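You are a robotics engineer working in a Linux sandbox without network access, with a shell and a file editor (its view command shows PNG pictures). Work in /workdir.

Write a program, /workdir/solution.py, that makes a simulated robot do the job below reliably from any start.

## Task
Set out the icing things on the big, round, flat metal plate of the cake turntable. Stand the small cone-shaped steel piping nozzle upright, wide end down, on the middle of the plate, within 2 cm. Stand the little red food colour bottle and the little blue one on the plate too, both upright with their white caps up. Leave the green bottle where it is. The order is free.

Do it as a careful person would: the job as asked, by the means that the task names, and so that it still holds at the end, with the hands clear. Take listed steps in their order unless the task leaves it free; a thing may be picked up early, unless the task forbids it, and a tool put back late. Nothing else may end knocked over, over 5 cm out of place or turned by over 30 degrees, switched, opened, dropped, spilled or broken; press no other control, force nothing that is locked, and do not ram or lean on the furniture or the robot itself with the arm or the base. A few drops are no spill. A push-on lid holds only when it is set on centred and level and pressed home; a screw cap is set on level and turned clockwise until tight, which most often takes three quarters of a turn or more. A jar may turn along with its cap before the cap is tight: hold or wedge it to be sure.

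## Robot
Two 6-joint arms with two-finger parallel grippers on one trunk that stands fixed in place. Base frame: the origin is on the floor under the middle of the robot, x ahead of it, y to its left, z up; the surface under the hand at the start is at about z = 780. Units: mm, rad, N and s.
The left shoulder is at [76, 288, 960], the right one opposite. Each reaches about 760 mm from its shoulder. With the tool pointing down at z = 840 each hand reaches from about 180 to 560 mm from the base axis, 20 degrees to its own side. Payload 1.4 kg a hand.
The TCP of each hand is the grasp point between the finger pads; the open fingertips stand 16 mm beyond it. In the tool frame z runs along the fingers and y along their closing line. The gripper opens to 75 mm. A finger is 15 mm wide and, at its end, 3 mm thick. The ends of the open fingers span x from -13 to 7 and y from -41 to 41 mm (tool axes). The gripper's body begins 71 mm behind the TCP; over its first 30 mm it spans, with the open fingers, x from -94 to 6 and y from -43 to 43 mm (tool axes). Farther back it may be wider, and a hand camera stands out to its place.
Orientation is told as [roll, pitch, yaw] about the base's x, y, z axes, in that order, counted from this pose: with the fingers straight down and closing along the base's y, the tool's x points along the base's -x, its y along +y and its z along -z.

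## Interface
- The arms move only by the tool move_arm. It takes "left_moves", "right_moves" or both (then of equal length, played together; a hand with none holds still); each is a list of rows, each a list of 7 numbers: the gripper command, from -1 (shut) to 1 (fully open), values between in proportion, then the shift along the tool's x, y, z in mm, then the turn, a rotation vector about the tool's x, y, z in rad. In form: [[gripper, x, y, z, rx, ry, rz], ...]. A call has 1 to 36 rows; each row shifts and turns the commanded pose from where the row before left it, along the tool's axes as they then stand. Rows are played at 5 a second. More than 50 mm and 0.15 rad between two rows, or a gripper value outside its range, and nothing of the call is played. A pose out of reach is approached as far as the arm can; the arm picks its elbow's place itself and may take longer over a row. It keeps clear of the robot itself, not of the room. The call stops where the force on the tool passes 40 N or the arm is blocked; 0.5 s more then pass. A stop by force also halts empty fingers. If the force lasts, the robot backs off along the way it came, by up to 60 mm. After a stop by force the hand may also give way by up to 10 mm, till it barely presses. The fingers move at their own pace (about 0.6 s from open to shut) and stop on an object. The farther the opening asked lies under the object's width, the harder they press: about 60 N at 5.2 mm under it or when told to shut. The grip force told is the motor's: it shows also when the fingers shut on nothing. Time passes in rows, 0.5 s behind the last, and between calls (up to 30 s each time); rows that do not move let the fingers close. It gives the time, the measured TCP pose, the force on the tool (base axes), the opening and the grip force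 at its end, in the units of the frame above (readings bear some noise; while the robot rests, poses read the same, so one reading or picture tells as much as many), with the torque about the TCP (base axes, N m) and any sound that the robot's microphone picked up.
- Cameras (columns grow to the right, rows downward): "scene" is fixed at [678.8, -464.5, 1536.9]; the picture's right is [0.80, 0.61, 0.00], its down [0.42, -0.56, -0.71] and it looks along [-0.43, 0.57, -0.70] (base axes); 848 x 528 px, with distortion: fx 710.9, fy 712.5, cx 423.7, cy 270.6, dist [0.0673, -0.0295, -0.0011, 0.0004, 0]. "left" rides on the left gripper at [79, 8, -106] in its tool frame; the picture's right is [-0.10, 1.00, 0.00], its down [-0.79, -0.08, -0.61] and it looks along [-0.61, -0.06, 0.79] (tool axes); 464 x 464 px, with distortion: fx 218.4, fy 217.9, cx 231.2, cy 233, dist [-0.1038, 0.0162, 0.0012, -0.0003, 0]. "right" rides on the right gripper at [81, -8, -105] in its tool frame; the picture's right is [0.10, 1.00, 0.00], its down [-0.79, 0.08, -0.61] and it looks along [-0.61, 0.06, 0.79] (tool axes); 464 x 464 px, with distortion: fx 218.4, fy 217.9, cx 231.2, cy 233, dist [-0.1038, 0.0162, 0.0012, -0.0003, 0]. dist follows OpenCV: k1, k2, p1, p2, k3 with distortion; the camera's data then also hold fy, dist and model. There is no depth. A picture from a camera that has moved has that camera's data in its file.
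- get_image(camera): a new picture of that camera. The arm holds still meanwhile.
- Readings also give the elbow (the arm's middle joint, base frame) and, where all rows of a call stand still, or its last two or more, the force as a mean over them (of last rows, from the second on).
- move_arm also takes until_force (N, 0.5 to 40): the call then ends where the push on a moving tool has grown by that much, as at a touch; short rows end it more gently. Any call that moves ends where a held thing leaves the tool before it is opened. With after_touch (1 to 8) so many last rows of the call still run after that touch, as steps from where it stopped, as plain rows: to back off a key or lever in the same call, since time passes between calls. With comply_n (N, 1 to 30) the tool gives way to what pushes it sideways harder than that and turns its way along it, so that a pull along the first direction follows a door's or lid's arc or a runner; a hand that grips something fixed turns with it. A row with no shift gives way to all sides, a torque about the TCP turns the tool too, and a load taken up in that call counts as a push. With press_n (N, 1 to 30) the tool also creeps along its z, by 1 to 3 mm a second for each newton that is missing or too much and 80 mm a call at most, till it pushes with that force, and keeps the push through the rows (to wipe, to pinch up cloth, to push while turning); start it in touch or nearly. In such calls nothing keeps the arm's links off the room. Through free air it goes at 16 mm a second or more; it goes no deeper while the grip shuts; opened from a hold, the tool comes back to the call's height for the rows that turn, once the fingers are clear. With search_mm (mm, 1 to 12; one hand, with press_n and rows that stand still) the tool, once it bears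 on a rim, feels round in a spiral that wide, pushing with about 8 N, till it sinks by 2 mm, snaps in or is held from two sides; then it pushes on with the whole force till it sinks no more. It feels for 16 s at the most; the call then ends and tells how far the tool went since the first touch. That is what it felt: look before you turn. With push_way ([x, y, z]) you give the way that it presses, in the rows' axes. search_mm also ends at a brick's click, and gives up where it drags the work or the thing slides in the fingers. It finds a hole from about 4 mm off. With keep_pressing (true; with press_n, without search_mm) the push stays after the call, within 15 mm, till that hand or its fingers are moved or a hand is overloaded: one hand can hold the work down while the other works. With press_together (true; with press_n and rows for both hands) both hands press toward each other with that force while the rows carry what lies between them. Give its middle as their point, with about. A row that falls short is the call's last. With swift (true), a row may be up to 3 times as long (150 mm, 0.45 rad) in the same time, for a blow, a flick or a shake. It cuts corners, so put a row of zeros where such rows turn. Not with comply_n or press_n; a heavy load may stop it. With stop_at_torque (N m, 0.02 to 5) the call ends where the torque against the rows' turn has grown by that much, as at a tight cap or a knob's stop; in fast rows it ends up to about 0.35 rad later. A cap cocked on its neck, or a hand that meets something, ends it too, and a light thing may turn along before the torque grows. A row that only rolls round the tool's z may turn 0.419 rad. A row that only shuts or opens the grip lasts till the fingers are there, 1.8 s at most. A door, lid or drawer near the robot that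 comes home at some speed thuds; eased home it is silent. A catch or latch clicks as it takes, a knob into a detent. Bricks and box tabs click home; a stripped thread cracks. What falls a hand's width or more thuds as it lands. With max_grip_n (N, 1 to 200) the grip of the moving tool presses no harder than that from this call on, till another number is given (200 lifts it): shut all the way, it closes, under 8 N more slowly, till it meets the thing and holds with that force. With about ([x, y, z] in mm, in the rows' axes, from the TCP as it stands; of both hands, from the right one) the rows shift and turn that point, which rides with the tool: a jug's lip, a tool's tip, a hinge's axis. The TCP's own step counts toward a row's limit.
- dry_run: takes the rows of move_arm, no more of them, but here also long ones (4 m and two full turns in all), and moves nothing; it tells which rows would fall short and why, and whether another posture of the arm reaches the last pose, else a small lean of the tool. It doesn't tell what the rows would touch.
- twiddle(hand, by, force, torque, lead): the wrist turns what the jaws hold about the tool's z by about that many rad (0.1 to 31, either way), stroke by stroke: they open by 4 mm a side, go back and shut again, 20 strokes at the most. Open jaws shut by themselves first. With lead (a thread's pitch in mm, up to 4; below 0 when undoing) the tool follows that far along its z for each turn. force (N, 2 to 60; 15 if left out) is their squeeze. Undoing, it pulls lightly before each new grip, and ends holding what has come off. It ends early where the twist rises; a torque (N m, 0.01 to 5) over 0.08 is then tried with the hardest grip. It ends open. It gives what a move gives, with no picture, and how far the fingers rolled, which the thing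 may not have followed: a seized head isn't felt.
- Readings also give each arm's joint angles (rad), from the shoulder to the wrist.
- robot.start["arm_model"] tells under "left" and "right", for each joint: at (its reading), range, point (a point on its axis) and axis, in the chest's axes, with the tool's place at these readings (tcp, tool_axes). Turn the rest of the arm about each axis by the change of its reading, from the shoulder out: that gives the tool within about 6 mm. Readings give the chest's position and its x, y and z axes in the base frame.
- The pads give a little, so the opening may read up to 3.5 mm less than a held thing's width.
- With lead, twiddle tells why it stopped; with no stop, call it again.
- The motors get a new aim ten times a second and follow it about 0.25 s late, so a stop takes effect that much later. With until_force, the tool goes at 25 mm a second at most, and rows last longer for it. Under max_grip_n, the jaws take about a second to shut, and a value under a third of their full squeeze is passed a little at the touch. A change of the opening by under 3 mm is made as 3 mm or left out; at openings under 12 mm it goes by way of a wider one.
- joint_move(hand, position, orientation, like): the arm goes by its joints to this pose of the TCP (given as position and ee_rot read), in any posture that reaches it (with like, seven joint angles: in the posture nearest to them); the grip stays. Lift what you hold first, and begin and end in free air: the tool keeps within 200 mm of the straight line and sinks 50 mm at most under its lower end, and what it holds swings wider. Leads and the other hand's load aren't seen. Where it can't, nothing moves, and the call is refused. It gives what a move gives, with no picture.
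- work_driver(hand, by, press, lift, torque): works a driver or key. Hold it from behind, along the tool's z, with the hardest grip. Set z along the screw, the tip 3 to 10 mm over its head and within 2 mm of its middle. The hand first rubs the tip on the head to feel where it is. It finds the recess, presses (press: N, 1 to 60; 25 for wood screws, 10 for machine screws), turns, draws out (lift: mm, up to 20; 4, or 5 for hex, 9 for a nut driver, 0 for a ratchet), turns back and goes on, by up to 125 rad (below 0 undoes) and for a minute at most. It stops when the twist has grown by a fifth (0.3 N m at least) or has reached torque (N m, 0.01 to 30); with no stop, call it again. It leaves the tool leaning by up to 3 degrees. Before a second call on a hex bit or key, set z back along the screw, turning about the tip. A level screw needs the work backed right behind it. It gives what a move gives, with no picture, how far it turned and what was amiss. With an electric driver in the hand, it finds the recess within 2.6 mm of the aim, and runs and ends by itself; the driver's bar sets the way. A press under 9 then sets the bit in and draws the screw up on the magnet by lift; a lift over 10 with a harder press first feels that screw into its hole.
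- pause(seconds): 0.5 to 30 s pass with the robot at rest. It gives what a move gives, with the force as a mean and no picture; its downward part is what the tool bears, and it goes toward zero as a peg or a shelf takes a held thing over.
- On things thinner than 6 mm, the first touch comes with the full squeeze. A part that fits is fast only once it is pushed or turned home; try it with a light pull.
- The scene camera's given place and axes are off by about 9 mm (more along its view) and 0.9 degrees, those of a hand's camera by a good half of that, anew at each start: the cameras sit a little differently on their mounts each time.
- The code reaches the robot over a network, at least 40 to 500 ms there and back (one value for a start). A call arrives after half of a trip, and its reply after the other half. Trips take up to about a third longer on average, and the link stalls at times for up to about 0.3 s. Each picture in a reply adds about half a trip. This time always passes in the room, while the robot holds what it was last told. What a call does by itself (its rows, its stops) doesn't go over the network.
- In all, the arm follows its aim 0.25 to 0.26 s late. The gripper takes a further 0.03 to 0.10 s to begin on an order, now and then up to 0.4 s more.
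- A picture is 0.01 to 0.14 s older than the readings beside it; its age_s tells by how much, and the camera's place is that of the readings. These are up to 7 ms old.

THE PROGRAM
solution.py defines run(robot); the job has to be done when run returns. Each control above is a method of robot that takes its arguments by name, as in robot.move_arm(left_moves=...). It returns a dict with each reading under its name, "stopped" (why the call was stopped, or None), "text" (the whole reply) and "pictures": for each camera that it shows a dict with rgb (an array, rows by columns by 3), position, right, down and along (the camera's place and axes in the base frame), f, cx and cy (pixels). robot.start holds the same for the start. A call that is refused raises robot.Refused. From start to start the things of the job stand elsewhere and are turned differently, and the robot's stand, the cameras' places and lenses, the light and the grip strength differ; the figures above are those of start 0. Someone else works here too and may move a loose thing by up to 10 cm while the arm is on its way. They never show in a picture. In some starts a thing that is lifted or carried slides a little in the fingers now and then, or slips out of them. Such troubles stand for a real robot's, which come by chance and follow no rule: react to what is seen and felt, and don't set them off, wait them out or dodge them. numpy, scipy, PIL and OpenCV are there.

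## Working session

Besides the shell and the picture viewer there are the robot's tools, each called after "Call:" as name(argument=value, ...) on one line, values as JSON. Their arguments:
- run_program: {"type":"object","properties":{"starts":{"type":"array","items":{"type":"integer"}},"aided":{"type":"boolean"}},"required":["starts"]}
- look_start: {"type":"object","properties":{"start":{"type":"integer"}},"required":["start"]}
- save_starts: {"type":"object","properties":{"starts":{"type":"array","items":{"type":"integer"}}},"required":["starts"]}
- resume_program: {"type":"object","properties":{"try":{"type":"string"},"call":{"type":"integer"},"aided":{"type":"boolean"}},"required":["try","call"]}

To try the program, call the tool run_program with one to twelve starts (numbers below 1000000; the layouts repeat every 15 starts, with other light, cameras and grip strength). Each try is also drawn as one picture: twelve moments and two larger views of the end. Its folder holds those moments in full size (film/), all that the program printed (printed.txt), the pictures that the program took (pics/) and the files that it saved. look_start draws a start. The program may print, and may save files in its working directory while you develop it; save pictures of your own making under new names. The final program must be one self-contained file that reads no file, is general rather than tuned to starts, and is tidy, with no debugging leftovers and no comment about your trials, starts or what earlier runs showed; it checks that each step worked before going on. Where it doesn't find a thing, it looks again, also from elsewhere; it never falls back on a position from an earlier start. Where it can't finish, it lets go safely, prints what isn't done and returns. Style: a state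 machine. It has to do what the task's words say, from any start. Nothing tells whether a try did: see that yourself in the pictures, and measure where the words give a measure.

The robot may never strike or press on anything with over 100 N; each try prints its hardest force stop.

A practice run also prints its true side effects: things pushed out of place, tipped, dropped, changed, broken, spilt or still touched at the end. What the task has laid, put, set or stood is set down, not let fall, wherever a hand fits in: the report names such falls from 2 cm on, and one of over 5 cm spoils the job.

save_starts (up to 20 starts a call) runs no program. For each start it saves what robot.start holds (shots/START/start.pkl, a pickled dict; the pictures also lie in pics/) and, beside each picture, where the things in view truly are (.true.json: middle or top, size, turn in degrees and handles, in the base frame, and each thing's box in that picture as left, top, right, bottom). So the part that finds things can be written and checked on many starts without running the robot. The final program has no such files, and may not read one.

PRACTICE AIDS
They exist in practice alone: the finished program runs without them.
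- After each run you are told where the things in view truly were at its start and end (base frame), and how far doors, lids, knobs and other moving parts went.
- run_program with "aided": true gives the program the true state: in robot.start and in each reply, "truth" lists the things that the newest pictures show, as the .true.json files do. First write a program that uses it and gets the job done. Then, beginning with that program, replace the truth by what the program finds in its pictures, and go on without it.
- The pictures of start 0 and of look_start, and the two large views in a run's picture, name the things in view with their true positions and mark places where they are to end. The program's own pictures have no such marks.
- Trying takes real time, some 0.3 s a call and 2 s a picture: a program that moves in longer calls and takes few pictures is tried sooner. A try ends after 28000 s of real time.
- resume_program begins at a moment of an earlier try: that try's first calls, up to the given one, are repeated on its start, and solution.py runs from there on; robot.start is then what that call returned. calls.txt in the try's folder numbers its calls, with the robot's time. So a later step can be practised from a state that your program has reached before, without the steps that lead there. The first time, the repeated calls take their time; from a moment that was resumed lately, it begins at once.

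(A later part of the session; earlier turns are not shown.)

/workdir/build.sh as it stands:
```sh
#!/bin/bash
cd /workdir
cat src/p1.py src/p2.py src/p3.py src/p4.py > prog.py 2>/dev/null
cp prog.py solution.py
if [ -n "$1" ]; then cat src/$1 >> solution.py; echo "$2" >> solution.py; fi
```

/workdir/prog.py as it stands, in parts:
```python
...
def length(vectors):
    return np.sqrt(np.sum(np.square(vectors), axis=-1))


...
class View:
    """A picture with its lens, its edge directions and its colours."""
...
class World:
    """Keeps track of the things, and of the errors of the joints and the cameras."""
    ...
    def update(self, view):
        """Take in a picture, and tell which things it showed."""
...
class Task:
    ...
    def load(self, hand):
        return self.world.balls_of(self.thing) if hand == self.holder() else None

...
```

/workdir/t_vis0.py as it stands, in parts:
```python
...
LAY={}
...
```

```bash
cd /workdir && ./build.sh devlog.py && cat src/exp_deep.py >> solution.py && grep -n "^_run\|^def run" solution.py; for r in 112 154 157; do echo $r; grep -E "STOP|max_grip_n.: 7" runs/040_start$r/dev.txt | cut -c1-140; done
```

```text
2055:def run(robot):
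2059:_run = run
2060:def run(robot):
2155:_run0 = run
2156:def run(robot):
112
  #12 t29 l rows2 g-1.00 {'max_grip_n': 7} pos[372.  120.1 802.5] F[ 0.4 -0.3  0.4] gap23.1 gf6.4    
  #13 t31 l rows2 g-1.00  pos[370.8 120.3 816.3] F[ 0.4 -0.1  0.2] gap0.0 gf0.0 STOP stopped in row 2 (left hand): the held thing left the t
  #69 t150 l rows2 g-1.00 {'max_grip_n': 7} pos[390.4 101.1 804.9] F[ 0.3 -1.2 -0.4] gap19.5 gf6.4    
154
  #21 t48 l rows2 g-1.00 {'max_grip_n': 7} pos[309.7  89.2 804.5] F[ 1.7 -0.6  0.5] gap20.2 gf5.9    
  #24 t56 l rows21 g-1.00  pos[468.8 228.2 961.8] F[-0.2  0.1  0.8] gap0.0 gf21.1 STOP stopped in row 21 (left hand): the held thing left th
  #43 t89 l rows2 g-1.00 {'max_grip_n': 7} pos[482.8 200.  896.2] F[-1.3  0.   0.9] gap21.4 gf6.3    
  #70 t145 r rows2 g-1.00 {'max_grip_n': 7} pos[459.8 186.7 904.7] F[ 0.2 -0.4  0.7] gap19.8 gf7.0    
  #92 t187 l rows2 g-1.00 {'max_grip_n': 7} pos[460.8 175.9 893.8] F[-2.1 -0.8  0.1] gap20.2 gf6.2    
  #115 t230 l rows2 g-1.00 {'max_grip_n': 7} pos[520.1 317.  898.7] F[ 1.2 -0.5  0.6] gap19.2 gf5.6    
157
  #12 t29 l rows2 g-1.00 {'max_grip_n': 7} pos[371.2 118.4 802.7] F[-0.4 -0.3  1.5] gap19.9 gf7.4    
  #15 t35 l rows24 g-1.00  pos[505.9  92.8 940.7] F[0.  0.7 0.7] gap0.0 gf0.0 STOP stopped in row 16 (left hand): the held thing left the to
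  #35 t70 l rows2 g-1.00 {'max_grip_n': 7} pos[427.8  68.1 801. ] F[-0.3  2.5  1.4] gap20.4 gf11.2    
  #58 t107 l rows2 g-1.00 {'max_grip_n': 7} pos[622.   94.7 898.8] F[ 1.  -0.9 -0.4] gap21.6 gf5.6    
  #62 t112 l rows4 g-1.00  pos[617.2 100.3 932.1] F[-0.8  0.6  0.5] gap11.8 gf0.0 STOP stopped in row 4 (left hand): the held thing left the
  #63 t112 l rows1 g-1.00  pos[617.7 100.  932.3] F[ 0.4 -0.4 -0.2] gap0.0 gf0.1 STOP stopped in row 1 (left hand): the held thing left the 
  #87 t154 l rows2 g-1.00 {'max_grip_n': 7} pos[617.4 107.  900.5] F[-0.8  0.3 -0.2] gap19.3 gf7.2    
```

Call:
run_program(starts=[4,112,135,137,154,157], aided=true)

```text
start 4: the program ran to its end; ended at 755 s after 463 calls; force stops 0; side effects: none; picture: runs/041_start4/film.png
truly, at the start (base frame, mm): piping nozzle middle [333.0, 144.0, 801.0], turned -73.0 degrees; cake turntable plate top top [470.0, 232.0, 874.0], turned 90.0 degrees; food colour bottle middle [342.0, 216.0, 817.0], turned 110.0 degrees; food colour bottle middle [554.0, -6.0, 817.0], turned -51.0 degrees; oil dish middle [370.0, -410.0, 798.0], turned 90.0 degrees; small baking tin middle [590.0, -410.0, 787.0], turned 90.0 degrees; cake turntable plate middle [470.0, 232.0, 868.0], turned to -0.0 degrees (shut 0.0, open 360.0); cake turntable middle [470.0, 232.0, 820.0], turned -90.0 degrees; pastry brush middle [750.0, -250.0, 785.0], turned 90.0 degrees; food colour bottle middle [650.0, -8.0, 817.0], turned 90.0 degrees; dumpling wrapper press middle [495.0, 550.0, 808.0], turned -90.0 degrees
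truly, at the end (base frame, mm): piping nozzle middle [471.0, 234.0, 895.0], turned 137.0 degrees; cake turntable plate top top [470.0, 232.0, 874.0], turned 134.0 degrees; food colour bottle middle [412.0, 197.0, 911.0], turned 98.0 degrees; food colour bottle middle [554.0, -6.0, 817.0], turned -51.0 degrees; oil dish middle [370.0, -410.0, 798.0], turned 90.0 degrees; cake turntable plate middle [470.0, 232.0, 868.0], turned to 43.6 degrees (shut 0.0, open 360.0); cake turntable middle [470.0, 232.0, 820.0], turned -90.0 degrees; dumpling wrapper press middle [495.0, 550.0, 808.0], turned -90.0 degrees; small baking tin middle [590.0, -410.0, 787.0], turned 90.0 degrees
truly, parts that move: cake turntable plate turns from 0 (shut) to 360 (open) degrees: -0 at the start, -1.8 to 43.6 on the way, 43.6 at the end; dumpling wrapper press lever turns from 0 (shut) to 100 (open) degrees: 100 at the start, 100 to 100 on the way, 100 at the end
p21:-0 p21:+1 p21:+1 p21:SLIP p21:SLIP p20:+13 p21:+1g20.9 p21:+2 p21:SLIP p20:+10 r25:-3 r25:+1 r25:-0 r25:+1 r25:+2 r25:+1 r25:+0

start 112: the program ran to its end; ended at 724 s after 367 calls; force stops 0; side effects: piping nozzle tipped; piping nozzle was dropped, not set down; picture: runs/041_start112/film.png
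truly, at the start (base frame, mm): piping nozzle middle [375.0, 120.0, 801.0], turned 51.0 degrees; cake turntable plate top top [623.0, 100.0, 874.0], turned 90.0 degrees; food colour bottle middle [553.0, -43.0, 817.0], turned -110.0 degrees; food colour bottle middle [666.0, -76.0, 817.0], turned 76.0 degrees; oil dish middle [470.0, -460.0, 798.0], turned 90.0 degrees; small baking tin middle [690.0, -460.0, 787.0], turned 90.0 degrees; table drawer eight middle [553.0, 40.0, 671.0], slid to 0.0 (shut 0.0, open 270.0); dumpling wrapper press middle [595.0, 500.0, 808.0], turned -90.0 degrees; food colour bottle middle [803.0, -140.0, 817.0], turned 90.0 degrees
truly, at the end (base frame, mm): piping nozzle middle [144.0, 97.0, 53.0], turned 70.0 degrees; cake turntable plate top top [623.0, 100.0, 874.0], turned 59.0 degrees; food colour bottle middle [627.0, 167.0, 911.0], turned -127.0 degrees; food colour bottle middle [666.0, -76.0, 817.0], turned 76.0 degrees; oil dish middle [470.0, -460.0, 798.0], turned 90.0 degrees; dumpling wrapper press middle [595.0, 500.0, 808.0], turned -90.0 degrees; table drawer seven middle [553.0, -367.0, 671.0], slid to 0.0 (shut 0.0, open 270.0)
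truly, parts that move: table drawer eight slides from 0 (shut) to 270 (open) mm: 0 at the start, 0 to 0 on the way, 0 at the end; cake turntable plate turns from 0 (shut) to 360 (open) degrees: -0 at the start, -30.9 to 1.1 on the way, -30.9 at the end; table drawer nine slides from 0 (shut) to 270 (open) mm: 0 at the start, 0 to 0 on the way, 0 at the end; table drawer seven slides from 0 (shut) to 270 (open) mm: 0 at the start, 0 to 0 on the way, 0 at the end; dumpling wrapper press lever turns from 0 (shut) to 100 (open) degrees: 100 at the start, 100 to 100 on the way, 100 at the end; rice cake extruder crank turns from 0 (shut) to 360 (open) degrees: 0 at the start, 0 to 0 on the way, 0 at the end
not done: the piping nozzle hasn't been stood in its place
r25:-1 r25:+0 r25:-3 r25:+1 r25:+2 r25:+0 r25:-3

start 135: the program ran to its end; ended at 1659 s after 836 calls; force stops 0; side effects: piping nozzle tipped; piping nozzle was dropped, not set down; picture: runs/041_start135/film.png
truly, at the start (base frame, mm): piping nozzle middle [332.0, 170.0, 801.0], turned -122.0 degrees; cake turntable plate top top [488.0, 100.0, 874.0], turned 90.0 degrees; food colour bottle middle [334.0, -56.0, 817.0], turned 160.0 degrees; food colour bottle middle [571.0, -23.0, 817.0], turned 172.0 degrees; oil dish middle [420.0, -460.0, 798.0], turned 90.0 degrees; cake turntable plate middle [488.0, 100.0, 868.0], turned to -0.0 degrees (shut 0.0, open 360.0); small baking tin middle [640.0, -460.0, 787.0], turned 90.0 degrees; food colour bottle middle [668.0, -140.0, 817.0], turned 90.0 degrees; cake turntable middle [488.0, 100.0, 820.0], turned -90.0 degrees; pastry brush middle [800.0, -300.0, 785.0], turned 90.0 degrees
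truly, at the end (base frame, mm): cake turntable plate top top [488.0, 100.0, 874.0], turned 15.0 degrees; food colour bottle middle [545.0, 59.0, 911.0], turned 91.0 degrees; food colour bottle middle [571.0, -23.0, 817.0], turned 172.0 degrees; oil dish middle [420.0, -460.0, 798.0], turned 90.0 degrees; dumpling wrapper press middle [545.0, 500.0, 808.0], turned -90.0 degrees; cake turntable plate middle [488.0, 100.0, 868.0], turned to -75.3 degrees (shut 0.0, open 360.0); cake turntable middle [488.0, 100.0, 820.0], turned -90.0 degrees; dumpling wrapper press lever middle [691.0, 500.0, 948.0], turned to 100.0 degrees (shut 0.0, open 100.0); small baking tin middle [640.0, -460.0, 787.0], turned 90.0 degrees
truly, parts that move: cake turntable plate turns from 0 (shut) to 360 (open) degrees: -0 at the start, -75.3 to 62.8 on the way, -75.3 at the end; table drawer eight slides from 0 (shut) to 270 (open) mm: 0 at the start, 0 to 0 on the way, 0 at the end; table drawer seven slides from 0 (shut) to 270 (open) mm: 0 at the start, 0 to 0 on the way, 0 at the end; dumpling wrapper press lever turns from 0 (shut) to 100 (open) degrees: 100 at the start, 100 to 100 on the way, 100 at the end; table drawer nine slides from 0 (shut) to 270 (open) mm: 0 at the start, 0 to 0 on the way, 0 at the end
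not done: the piping nozzle hasn't been stood in its place
p21:+0 p21:SLIP p20:SLIP r25:+1 r25:+1 r25:+1 r25:+2 r25:+2 r25:+1 r25:-3 p20:SLIP p20:+12 p21:+1 p18:+2g17.2 p21:+1 p20:+1 p18:SLIP

start 137: the program ran to its end; ended at 764 s after 575 calls; force stops 0; side effects: none; picture: runs/041_start137/film.png
truly, at the start (base frame, mm): piping nozzle middle [292.0, 110.0, 801.0], turned -44.0 degrees; cake turntable plate top top [470.0, 53.0, 874.0], turned 90.0 degrees; food colour bottle middle [356.0, -90.0, 817.0], turned 143.0 degrees; food colour bottle middle [420.0, -188.0, 817.0], turned -165.0 degrees; cake turntable plate middle [470.0, 53.0, 868.0], turned to -0.0 degrees (shut 0.0, open 360.0); cake turntable middle [470.0, 53.0, 820.0], turned -90.0 degrees; dumpling wrapper press middle [495.0, 500.0, 808.0], turned -90.0 degrees; dumpling wrapper press lever middle [641.0, 500.0, 948.0], turned to 100.0 degrees (shut 0.0, open 100.0); oil dish middle [370.0, -460.0, 798.0], turned 90.0 degrees
truly, at the end (base frame, mm): piping nozzle middle [470.0, 53.0, 895.0], turned -165.0 degrees; cake turntable plate top top [470.0, 53.0, 874.0], turned 127.0 degrees; food colour bottle middle [414.0, 24.0, 911.0], turned 125.0 degrees; food colour bottle middle [420.0, -188.0, 817.0], turned -165.0 degrees; oil dish middle [370.0, -460.0, 798.0], turned 90.0 degrees; dumpling wrapper press middle [495.0, 500.0, 808.0], turned -90.0 degrees; dumpling wrapper press lever middle [641.0, 500.0, 948.0], turned to 100.0 degrees (shut 0.0, open 100.0); small baking tin middle [590.0, -460.0, 787.0], turned 90.0 degrees; cake turntable plate middle [470.0, 53.0, 868.0], turned to 37.4 degrees (shut 0.0, open 360.0); cake turntable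 middle [470.0, 53.0, 820.0], turned -90.0 degrees
truly, parts that move: cake turntable plate turns from 0 (shut) to 360 (open) degrees: -0 at the start, -0 to 64.5 on the way, 37.4 at the end; dumpling wrapper press lever turns from 0 (shut) to 100 (open) degrees: 100 at the start, 100 to 100 on the way, 100 at the end
p21:+0 p21:+0 p24:+1 p24:-1g23.2 p20:-0 p24:-2g23.4 p21:+2 p21:-1 p21:-1 p21:-0 r25:-2 r25:+0 r25:+1 r25:+1 r25:+0 r25:+1 r25:+1

start 154: the program ran to its end; ended at 1250 s after 633 calls; force stops 0; side effects: piping nozzle tipped; piping nozzle on the floor; piping nozzle was dropped, not set down; picture: runs/041_start154/film.png
truly, at the start (base frame, mm): piping nozzle middle [333.0, 144.0, 801.0], turned -73.0 degrees; cake turntable plate top top [470.0, 232.0, 874.0], turned 90.0 degrees; food colour bottle middle [342.0, 216.0, 817.0], turned 110.0 degrees; food colour bottle middle [554.0, -6.0, 817.0], turned -51.0 degrees; oil dish middle [370.0, -410.0, 798.0], turned 90.0 degrees; small baking tin middle [590.0, -410.0, 787.0], turned 90.0 degrees; cake turntable plate middle [470.0, 232.0, 868.0], turned to -0.0 degrees (shut 0.0, open 360.0); cake turntable middle [470.0, 232.0, 820.0], turned -90.0 degrees; pastry brush middle [750.0, -250.0, 785.0], turned 90.0 degrees; food colour bottle middle [650.0, -8.0, 817.0], turned 90.0 degrees; dumpling wrapper press middle [495.0, 550.0, 808.0], turned -90.0 degrees
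truly, at the end (base frame, mm): piping nozzle middle [295.0, 299.0, 7.0], turned -94.0 degrees; cake turntable plate top top [470.0, 232.0, 874.0], turned 112.0 degrees; food colour bottle middle [413.0, 198.0, 911.0], turned 122.0 degrees; food colour bottle middle [554.0, -6.0, 817.0], turned -51.0 degrees; oil dish middle [370.0, -410.0, 798.0], turned 90.0 degrees; cake turntable plate middle [470.0, 232.0, 868.0], turned to 21.6 degrees (shut 0.0, open 360.0); cake turntable middle [470.0, 232.0, 820.0], turned -90.0 degrees; dumpling wrapper press middle [495.0, 550.0, 808.0], turned -90.0 degrees; small baking tin middle [590.0, -410.0, 787.0], turned 90.0 degrees; dumpling wrapper press lever middle [641.0, 550.0, 948.0], turned to 100.0 degrees (shut 0.0, open 100.0)
truly, parts that move: cake turntable plate turns from 0 (shut) to 360 (open) degrees: -0 at the start, -0 to 21.7 on the way, 21.6 at the end; dumpling wrapper press lever turns from 0 (shut) to 100 (open) degrees: 100 at the start, 100 to 100 on the way, 100 at the end; rice cake extruder crank turns from 0 (shut) to 360 (open) degrees: 0 at the start, 0 to 0 on the way, 0 at the end
not done: the piping nozzle hasn't been stood in its place
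p21:-0 p24:+0 p24:+1 p24:+1 p24:+1 p24:SLIP p21:SLIP p19:SLIP r25:+0 r25:-2 r25:-2 r25:+1 r25:-2 r25:-1 r25:-2

start 157: the program ran to its end; ended at 684 s after 478 calls; force stops 0; side effects: none; picture: runs/041_start157/film.png
truly, at the start (base frame, mm): piping nozzle middle [375.0, 120.0, 801.0], turned 51.0 degrees; cake turntable plate top top [623.0, 100.0, 874.0], turned 90.0 degrees; food colour bottle middle [553.0, -43.0, 817.0], turned -110.0 degrees; food colour bottle middle [666.0, -76.0, 817.0], turned 76.0 degrees; oil dish middle [470.0, -460.0, 798.0], turned 90.0 degrees; cake turntable plate middle [623.0, 100.0, 868.0], turned to -0.0 degrees (shut 0.0, open 360.0); dumpling wrapper press middle [595.0, 500.0, 808.0], turned -90.0 degrees; cake turntable middle [623.0, 100.0, 820.0], turned -90.0 degrees; small baking tin middle [690.0, -460.0, 787.0], turned 90.0 degrees; dumpling wrapper press lever middle [741.0, 500.0, 948.0], turned to 100.0 degrees (shut 0.0, open 100.0); food colour bottle middle [803.0, -140.0, 817.0], turned 90.0 degrees
truly, at the end (base frame, mm): piping nozzle middle [627.0, 99.0, 895.0], turned 44.0 degrees; cake turntable plate top top [623.0, 100.0, 874.0], turned 126.0 degrees; food colour bottle middle [562.0, 96.0, 911.0], turned -176.0 degrees; food colour bottle middle [666.0, -76.0, 817.0], turned 76.0 degrees; oil dish middle [470.0, -460.0, 798.0], turned 90.0 degrees; dumpling wrapper press middle [595.0, 500.0, 808.0], turned -90.0 degrees; table drawer seven middle [553.0, -367.0, 671.0], slid to 0.0 (shut 0.0, open 270.0)
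truly, parts that move: cake turntable plate turns from 0 (shut) to 360 (open) degrees: -0 at the start, -0 to 36.1 on the way, 36.1 at the end; dumpling wrapper press lever turns from 0 (shut) to 100 (open) degrees: 100 at the start, 100 to 100 on the way, 100 at the end; table drawer eight slides from 0 (shut) to 270 (open) mm: 0 at the start, 0 to 0 on the way, 0 at the end; table drawer seven slides from 0 (shut) to 270 (open) mm: 0 at the start, 0 to 0 on the way, 0 at the end
p24:-0 p21:+1g20.7 p20:-1g19.6 p20:-0 p20:+2 p21:+2 p19:+1 p19:+0 p18:+2 p19:+1 r25:-0 r25:-1 r25:+2 r25:-1 r25:+1 r25:+2 r25:-1
```

```bash
cd /workdir && ./build.sh; grep -v '  miss' runs/041_start112/dev.txt | sed -n 18,40p | cut -c1-200; for r in 4 135 154; do echo == $r; grep -v '  miss' runs/041_start$r/dev.txt | grep -B3 -A1 "left the tool" | grep -E '^  #[0-9]+ t' | sed 's/stopped in//; s/(left hand).*measured one//; s/(right hand).*measured one//' | cut -c1-170; done
```

```text
  #9 t22 l rows1 g0.33  pos[374.2 119.4 805.1] F[ 2.4 -1.5 -2.2] gap50.2 gf0.1    
  #10 t22 l rows1 g0.33  pos[374.1 119.3 804.8] F[-0.6 -0.8 -0.1] gap50.2 gf0.1    
  #11 LOOK left 0.1s [0.64, 0.46, 0.77, 0.84] plate[618.3  88.4] err[ -4.7 -11.6] | red+6 st [546.7 -53.9   0. ] err[ -6.3 -10.9   0. ] tilt0 | blu+4 st [659.4 -88.7   0. ] err[ -6.6 -12.7   0. ] tilt
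GRASP piping nozzle
  #12 t24 l rows3 g0.33  pos[375.9 118.2 799.7] F[-1.5 -0.4  4.8] gap50.2 gf0.0    
  #13 t25 l rows2 g0.33  pos[375.8 118.2 799.2] F[-6.4  2.6 10.5] gap49.8 gf0.1    
  #14 t26 l rows1 g0.33  pos[376.1 118.3 800.1] F[-0.3 -0.7  1. ] gap49.8 gf0.1    
  #15 t29 l rows2 g-1.00 {'max_grip_n': 7} pos[377.4 117.8 800.8] F[-0.8 -0.4  0.4] gap20.8 gf4.4    
  #16 t31 l rows2 g-1.00  pos[378.3 117.4 816.7] F[ 1.  -1.2  1. ] gap0.0 gf17.1 STOP stopped in row 2 (left hand): the held thing left the tool; the commanded pose is now the measured one  ['heardthu
  PRINT GRASP: stopped in row 2 (left hand): the held thing left the tool; the commanded pose is now the measured one
RECOVER piping nozzle
  #17 t32 l rows1 g-1.00  pos[378.2 117.1 816.6] F[-0.2 -0.2  0. ] gap0.0 gf17.3    T[144.  97.  53.] 100
  PRINT the piping nozzle has slipped out of the fingers
  #18 t33 l rows2 g0.33 {'max_grip_n': 20} pos[378.2 117.2 816.6] F[-1.5  0.5 -0.6] gap50.2 gf0.0    
  #19 LOOK left 3.5s [0.75, 0.67, 0.81, 0.51] plate[618.3  88.4] err[ -4.7 -11.6] | red+7 st [546.8 -53.8   0. ] err[ -6.2 -10.8   0. ] tilt0 | blu+5 st [659.6 -88.6   0. ] err[ -6.4 -12.6   0. ] tilt
  #20 LOOK scene 0.4s [0.91, 0.7, 0.76, 0.82] plate[618.7  88.4] err[ -4.3 -11.6] | red+8 st [546.9 -53.9   0. ] err[ -6.1 -10.9   0. ] tilt0 | blu+6 st [659.9 -88.7   0. ] err[ -6.1 -12.7   0. ] tilt
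SURVEY piping nozzle
  #21 t40 l rows13 g0.33  pos[323.9 160.3 924.1] F[-2.6  2.4 -3.5] gap50.2 gf0.0    
  #22 LOOK left 1.8s [0.75, 0.71] plate[618.9  88.3] err[ -4.1 -11.7] | blu+7 st [660.1 -88.9   0. ] err[ -5.9 -12.9   0. ] tilt0 | pip-0 None 
SURVEY piping nozzle
  #23 t46 l rows16 g0.33  pos[286.6 227.7 945.8] F[-2.5 -0.1 -3.4] gap50.2 gf0.0    
  #24 LOOK left 1.4s [0.84] plate[618.8  88.4] err[ -4.2 -11.6] | pip-0 None 
SURVEY piping nozzle
== 4
  #98 t169 l rows2 g-1.00 {'max_grip_n': 7} pos[475.2 232.3 893.6] F[ 3.9 -1.7  1.8] gap21.4 gf5.7    
  #99 t171 l rows2 g-1.00  pos[474.4 232.2 904.4] F[-0.3 -0.9 -1.6] gap21.4 gf4.8    T[470. 233. 905.] 1
  #100 t174 l rows22 g-1.00  pos[474.5 232.3 983.9] F[-0.2  0.2 -0.6] gap0.0 gf0.0 STOP  row 7    T[505. 233. 881.] 100
  #139 t243 l rows22 g-1.00  pos[503.7 237.3 957.1] F[ 3.6 -2.8 -0.3] gap21.4 gf5.2    T[508. 239. 945.] 110
  #141 t247 l rows31 g-1.00  pos[496.  252.1 932.6] F[-5.2  1.9 -1.5] gap0.0 gf1.8 STOP  row 9    T[518. 297. 881.] 100
  #240 t398 l rows22 g-1.00  pos[468.8 227.1 964. ] F[ 5.6 -0.9  2.4] gap20.0 gf3.8    T[469. 228. 962.] 0
  #242 t401 l rows4 g-1.00  pos[469.5 228.9 928. ] F[-5.5  0.2 -0.7] gap7.4 gf0.1 STOP  row 4    T[510. 225. 881.] 100
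== 135
  #42 t80 l rows2 g-1.00 {'max_grip_n': 7} pos[494.9  91.9 894. ] F[0.5 0.1 0.3] gap21.3 gf8.1    
  #43 t81 l rows2 g-1.00  pos[493.8  92.7 906.2] F[ 3.8 -1.5 -1.4] gap21.3 gf8.3    T[491.  98. 907.] 1
  #44 t84 l rows22 g-1.00  pos[494.7  93.  984.9] F[-10.    4.3  -4.6] gap0.0 gf0.1 STOP  row 6    T[533. 102. 881.] 100
  #62 t113 l rows1 g1.00  pos[526.9 103.8 895.2] F[-0.6  0.6 -0.7] gap74.9 gf0.0    
  #63 t118 l rows2 g-1.00 {'max_grip_n': 7} pos[527.  103.8 895.2] F[0.6 0.6 0.5] gap21.3 gf6.9    
  #64 t122 l rows30 g-1.00  pos[449.8 149.6 897.1] F[ 2.6 -1.8  0.6] gap18.7 gf6.0 STOP  row 10    
  #80 t150 l rows3 g1.00  pos[443.8 153.9 895.2] F[-1.4  0.5  3.6] gap74.6 gf0.0    
  #81 t152 l rows1 g1.00  pos[444.6 153.1 896.1] F[ 2.6 -0.2  0.1] gap74.6 gf0.0    
  #82 t158 l rows2 g-1.00 {'max_grip_n': 7} pos[449.7 151.9 902.1] F[1.6 0.5 1.1] gap0.0 gf31.6 STOP  row 2    
  #83 t159 l rows15 g-1.00  pos[450.6 151.9 903. ] F[-0.1  0.4 -0.2] gap0.0 gf31.9 STOP  row 1    
  #128 t247 l rows22 g-1.00  pos[422.5  81.5 963.6] F[ 5.6 -1.6 -0.6] gap19.2 gf7.7    T[423.  78. 951.] 100
  #130 t254 l rows36 g-1.00  pos[441.3  82.6 928.7] F[-0.9  0.6 -0.7] gap0.0 gf0.0 STOP  row 22    T[434.  83. 881.] 100
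  #367 t701 l rows22 g-1.00  pos[430.6 128.2 962. ] F[ 8.1 -0.1  1. ] gap19.5 gf5.8    T[431. 124. 951.] 101
  #369 t707 l rows33 g-1.00  pos[460.6 104.9 941.8] F[-0.7  0.2 -0.2] gap0.0 gf0.0 STOP  row 19    T[460. 144. 881.] 100
  #673 t1311 l rows22 g-1.00  pos[437.3  85.1 965.4] F[ 3.2 -3.9  0.8] gap17.2 gf5.6    T[446.  92. 952.] 112
  #675 t1320 l rows35 g-1.00  pos[394.9  50.8 936.5] F[ 0.5 -0.4  0.3] gap0.0 gf45.6 STOP  row 33    T[472. -73. 787.] 100
== 154
  #143 t222 l rows22 g-1.00  pos[473.7 228.4 962.7] F[ 7.1 -2.   1.6] gap24.3 gf5.3    T[470. 229. 964.] 1
  #145 t224 l rows3 g-1.00  pos[474.1 228.2 928.3] F[ 0.  -0.5 -1.5] gap14.4 gf0.1 STOP  row 3    T[487. 220. 881.] 100
  #189 t308 l rows36 g-1.00  pos[455.6 239.4 966.8] F[-3.9  0.3  0.3] gap21.4 gf6.3    T[468. 235. 955.] 1
  #190 t309 l rows1 g-1.00  pos[456.6 239.5 950.4] F[-1.4  0.   2.2] gap21.4 gf5.9    T[469. 235. 939.] 1
  #191 t311 l rows4 g-1.00  pos[455.7 237.3 921.6] F[-0.4  0.7  0.5] gap0.0 gf6.3 STOP  row 4    T[421. 257. 881.] 100
  #225 t388 l rows22 g-1.00  pos[420.6 254.9 972.7] F[ 2.4 -1.6  0.9] gap18.2 gf4.2    T[426. 257. 951.] 114
  #227 t396 l rows32 g-1.00  pos[414.3 329.7 961.8] F[-0.8 -0.1 -0.9] gap7.4 gf0.0 STOP  row 31   ['heardthud, thud, thud'] T[295. 299.   7.] 100
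```

```bash
cd /workdir && cat > /tmp/t1.py <<'EOF'
import sys; sys.path.insert(0,'/workdir')
from t_plan import *
for s in range(15):
    L=LAY[s]; st_=pickle.load(open(f'shots/{s}/start.pkl','rb')); w=World(st_)
    for c in ('scene','left','right'): w.update(View(c,st_['pictures'][c],st_))
    print(s,'edge',w.table.edge,'noz',L['nozzle'],'from edge',round(L['nozzle'][0]-w.table.edge),'r',round(length(L['nozzle']-L['plate'])),'plate',L['plate'])
EOF
python3 /tmp/t1.py
```

```text
0 edge 308.0 noz [332. 170.] from edge 24 r 171 plate [488. 100.]
1 edge 320.0 noz [410.  34.] from edge 90 r 116 plate [520.  -4.]
2 edge 260.0 noz [292. 110.] from edge 32 r 187 plate [470.  53.]
3 edge 308.0 noz [452. -61.] from edge 144 r 217 plate [597. 100.]
4 edge 248.0 noz [333. 144.] from edge 85 r 163 plate [470. 232.]
5 edge 308.0 noz [367. -29.] from edge 59 r 239 plate [520. 154.]
6 edge 296.0 noz [353. 221.] from edge 57 r 145 plate [480. 150.]
7 edge 344.0 noz [375. 120.] from edge 31 r 249 plate [623 100]
8 edge 356.0 noz [499. -31.] from edge 143 r 195 plate [643. 100.]
9 edge 320.0 noz [367. 219.] from edge 47 r 139 plate [488. 150.]
10 edge 320.0 noz [423.   9.] from edge 103 r 148 plate [570.  25.]
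11 edge 368.0 noz [362.  39.] from edge -6 r 214 plate [570.  90.]
12 edge 320.0 noz [333. 158.] from edge 13 r 150 plate [483. 150.]
13 edge 296.0 noz [343. 215.] from edge 47 r 179 plate [520. 189.]
14 edge 248.0 noz [303. 110.] from edge 55 r 135 plate [438. 100.]
```

```bash
cd /workdir && ./build.sh && awk 'length>100' solution.py; python3 -m pyflakes solution.py 2>&1 | head; tail -4 solution.py; md5sum solution.py
```

```text
python3.13: No module named pyflakes
def run(robot):
    Task(robot).run()
ef1f88bf19efdd73c8a1b2f5a5992ce4  solution.py
```

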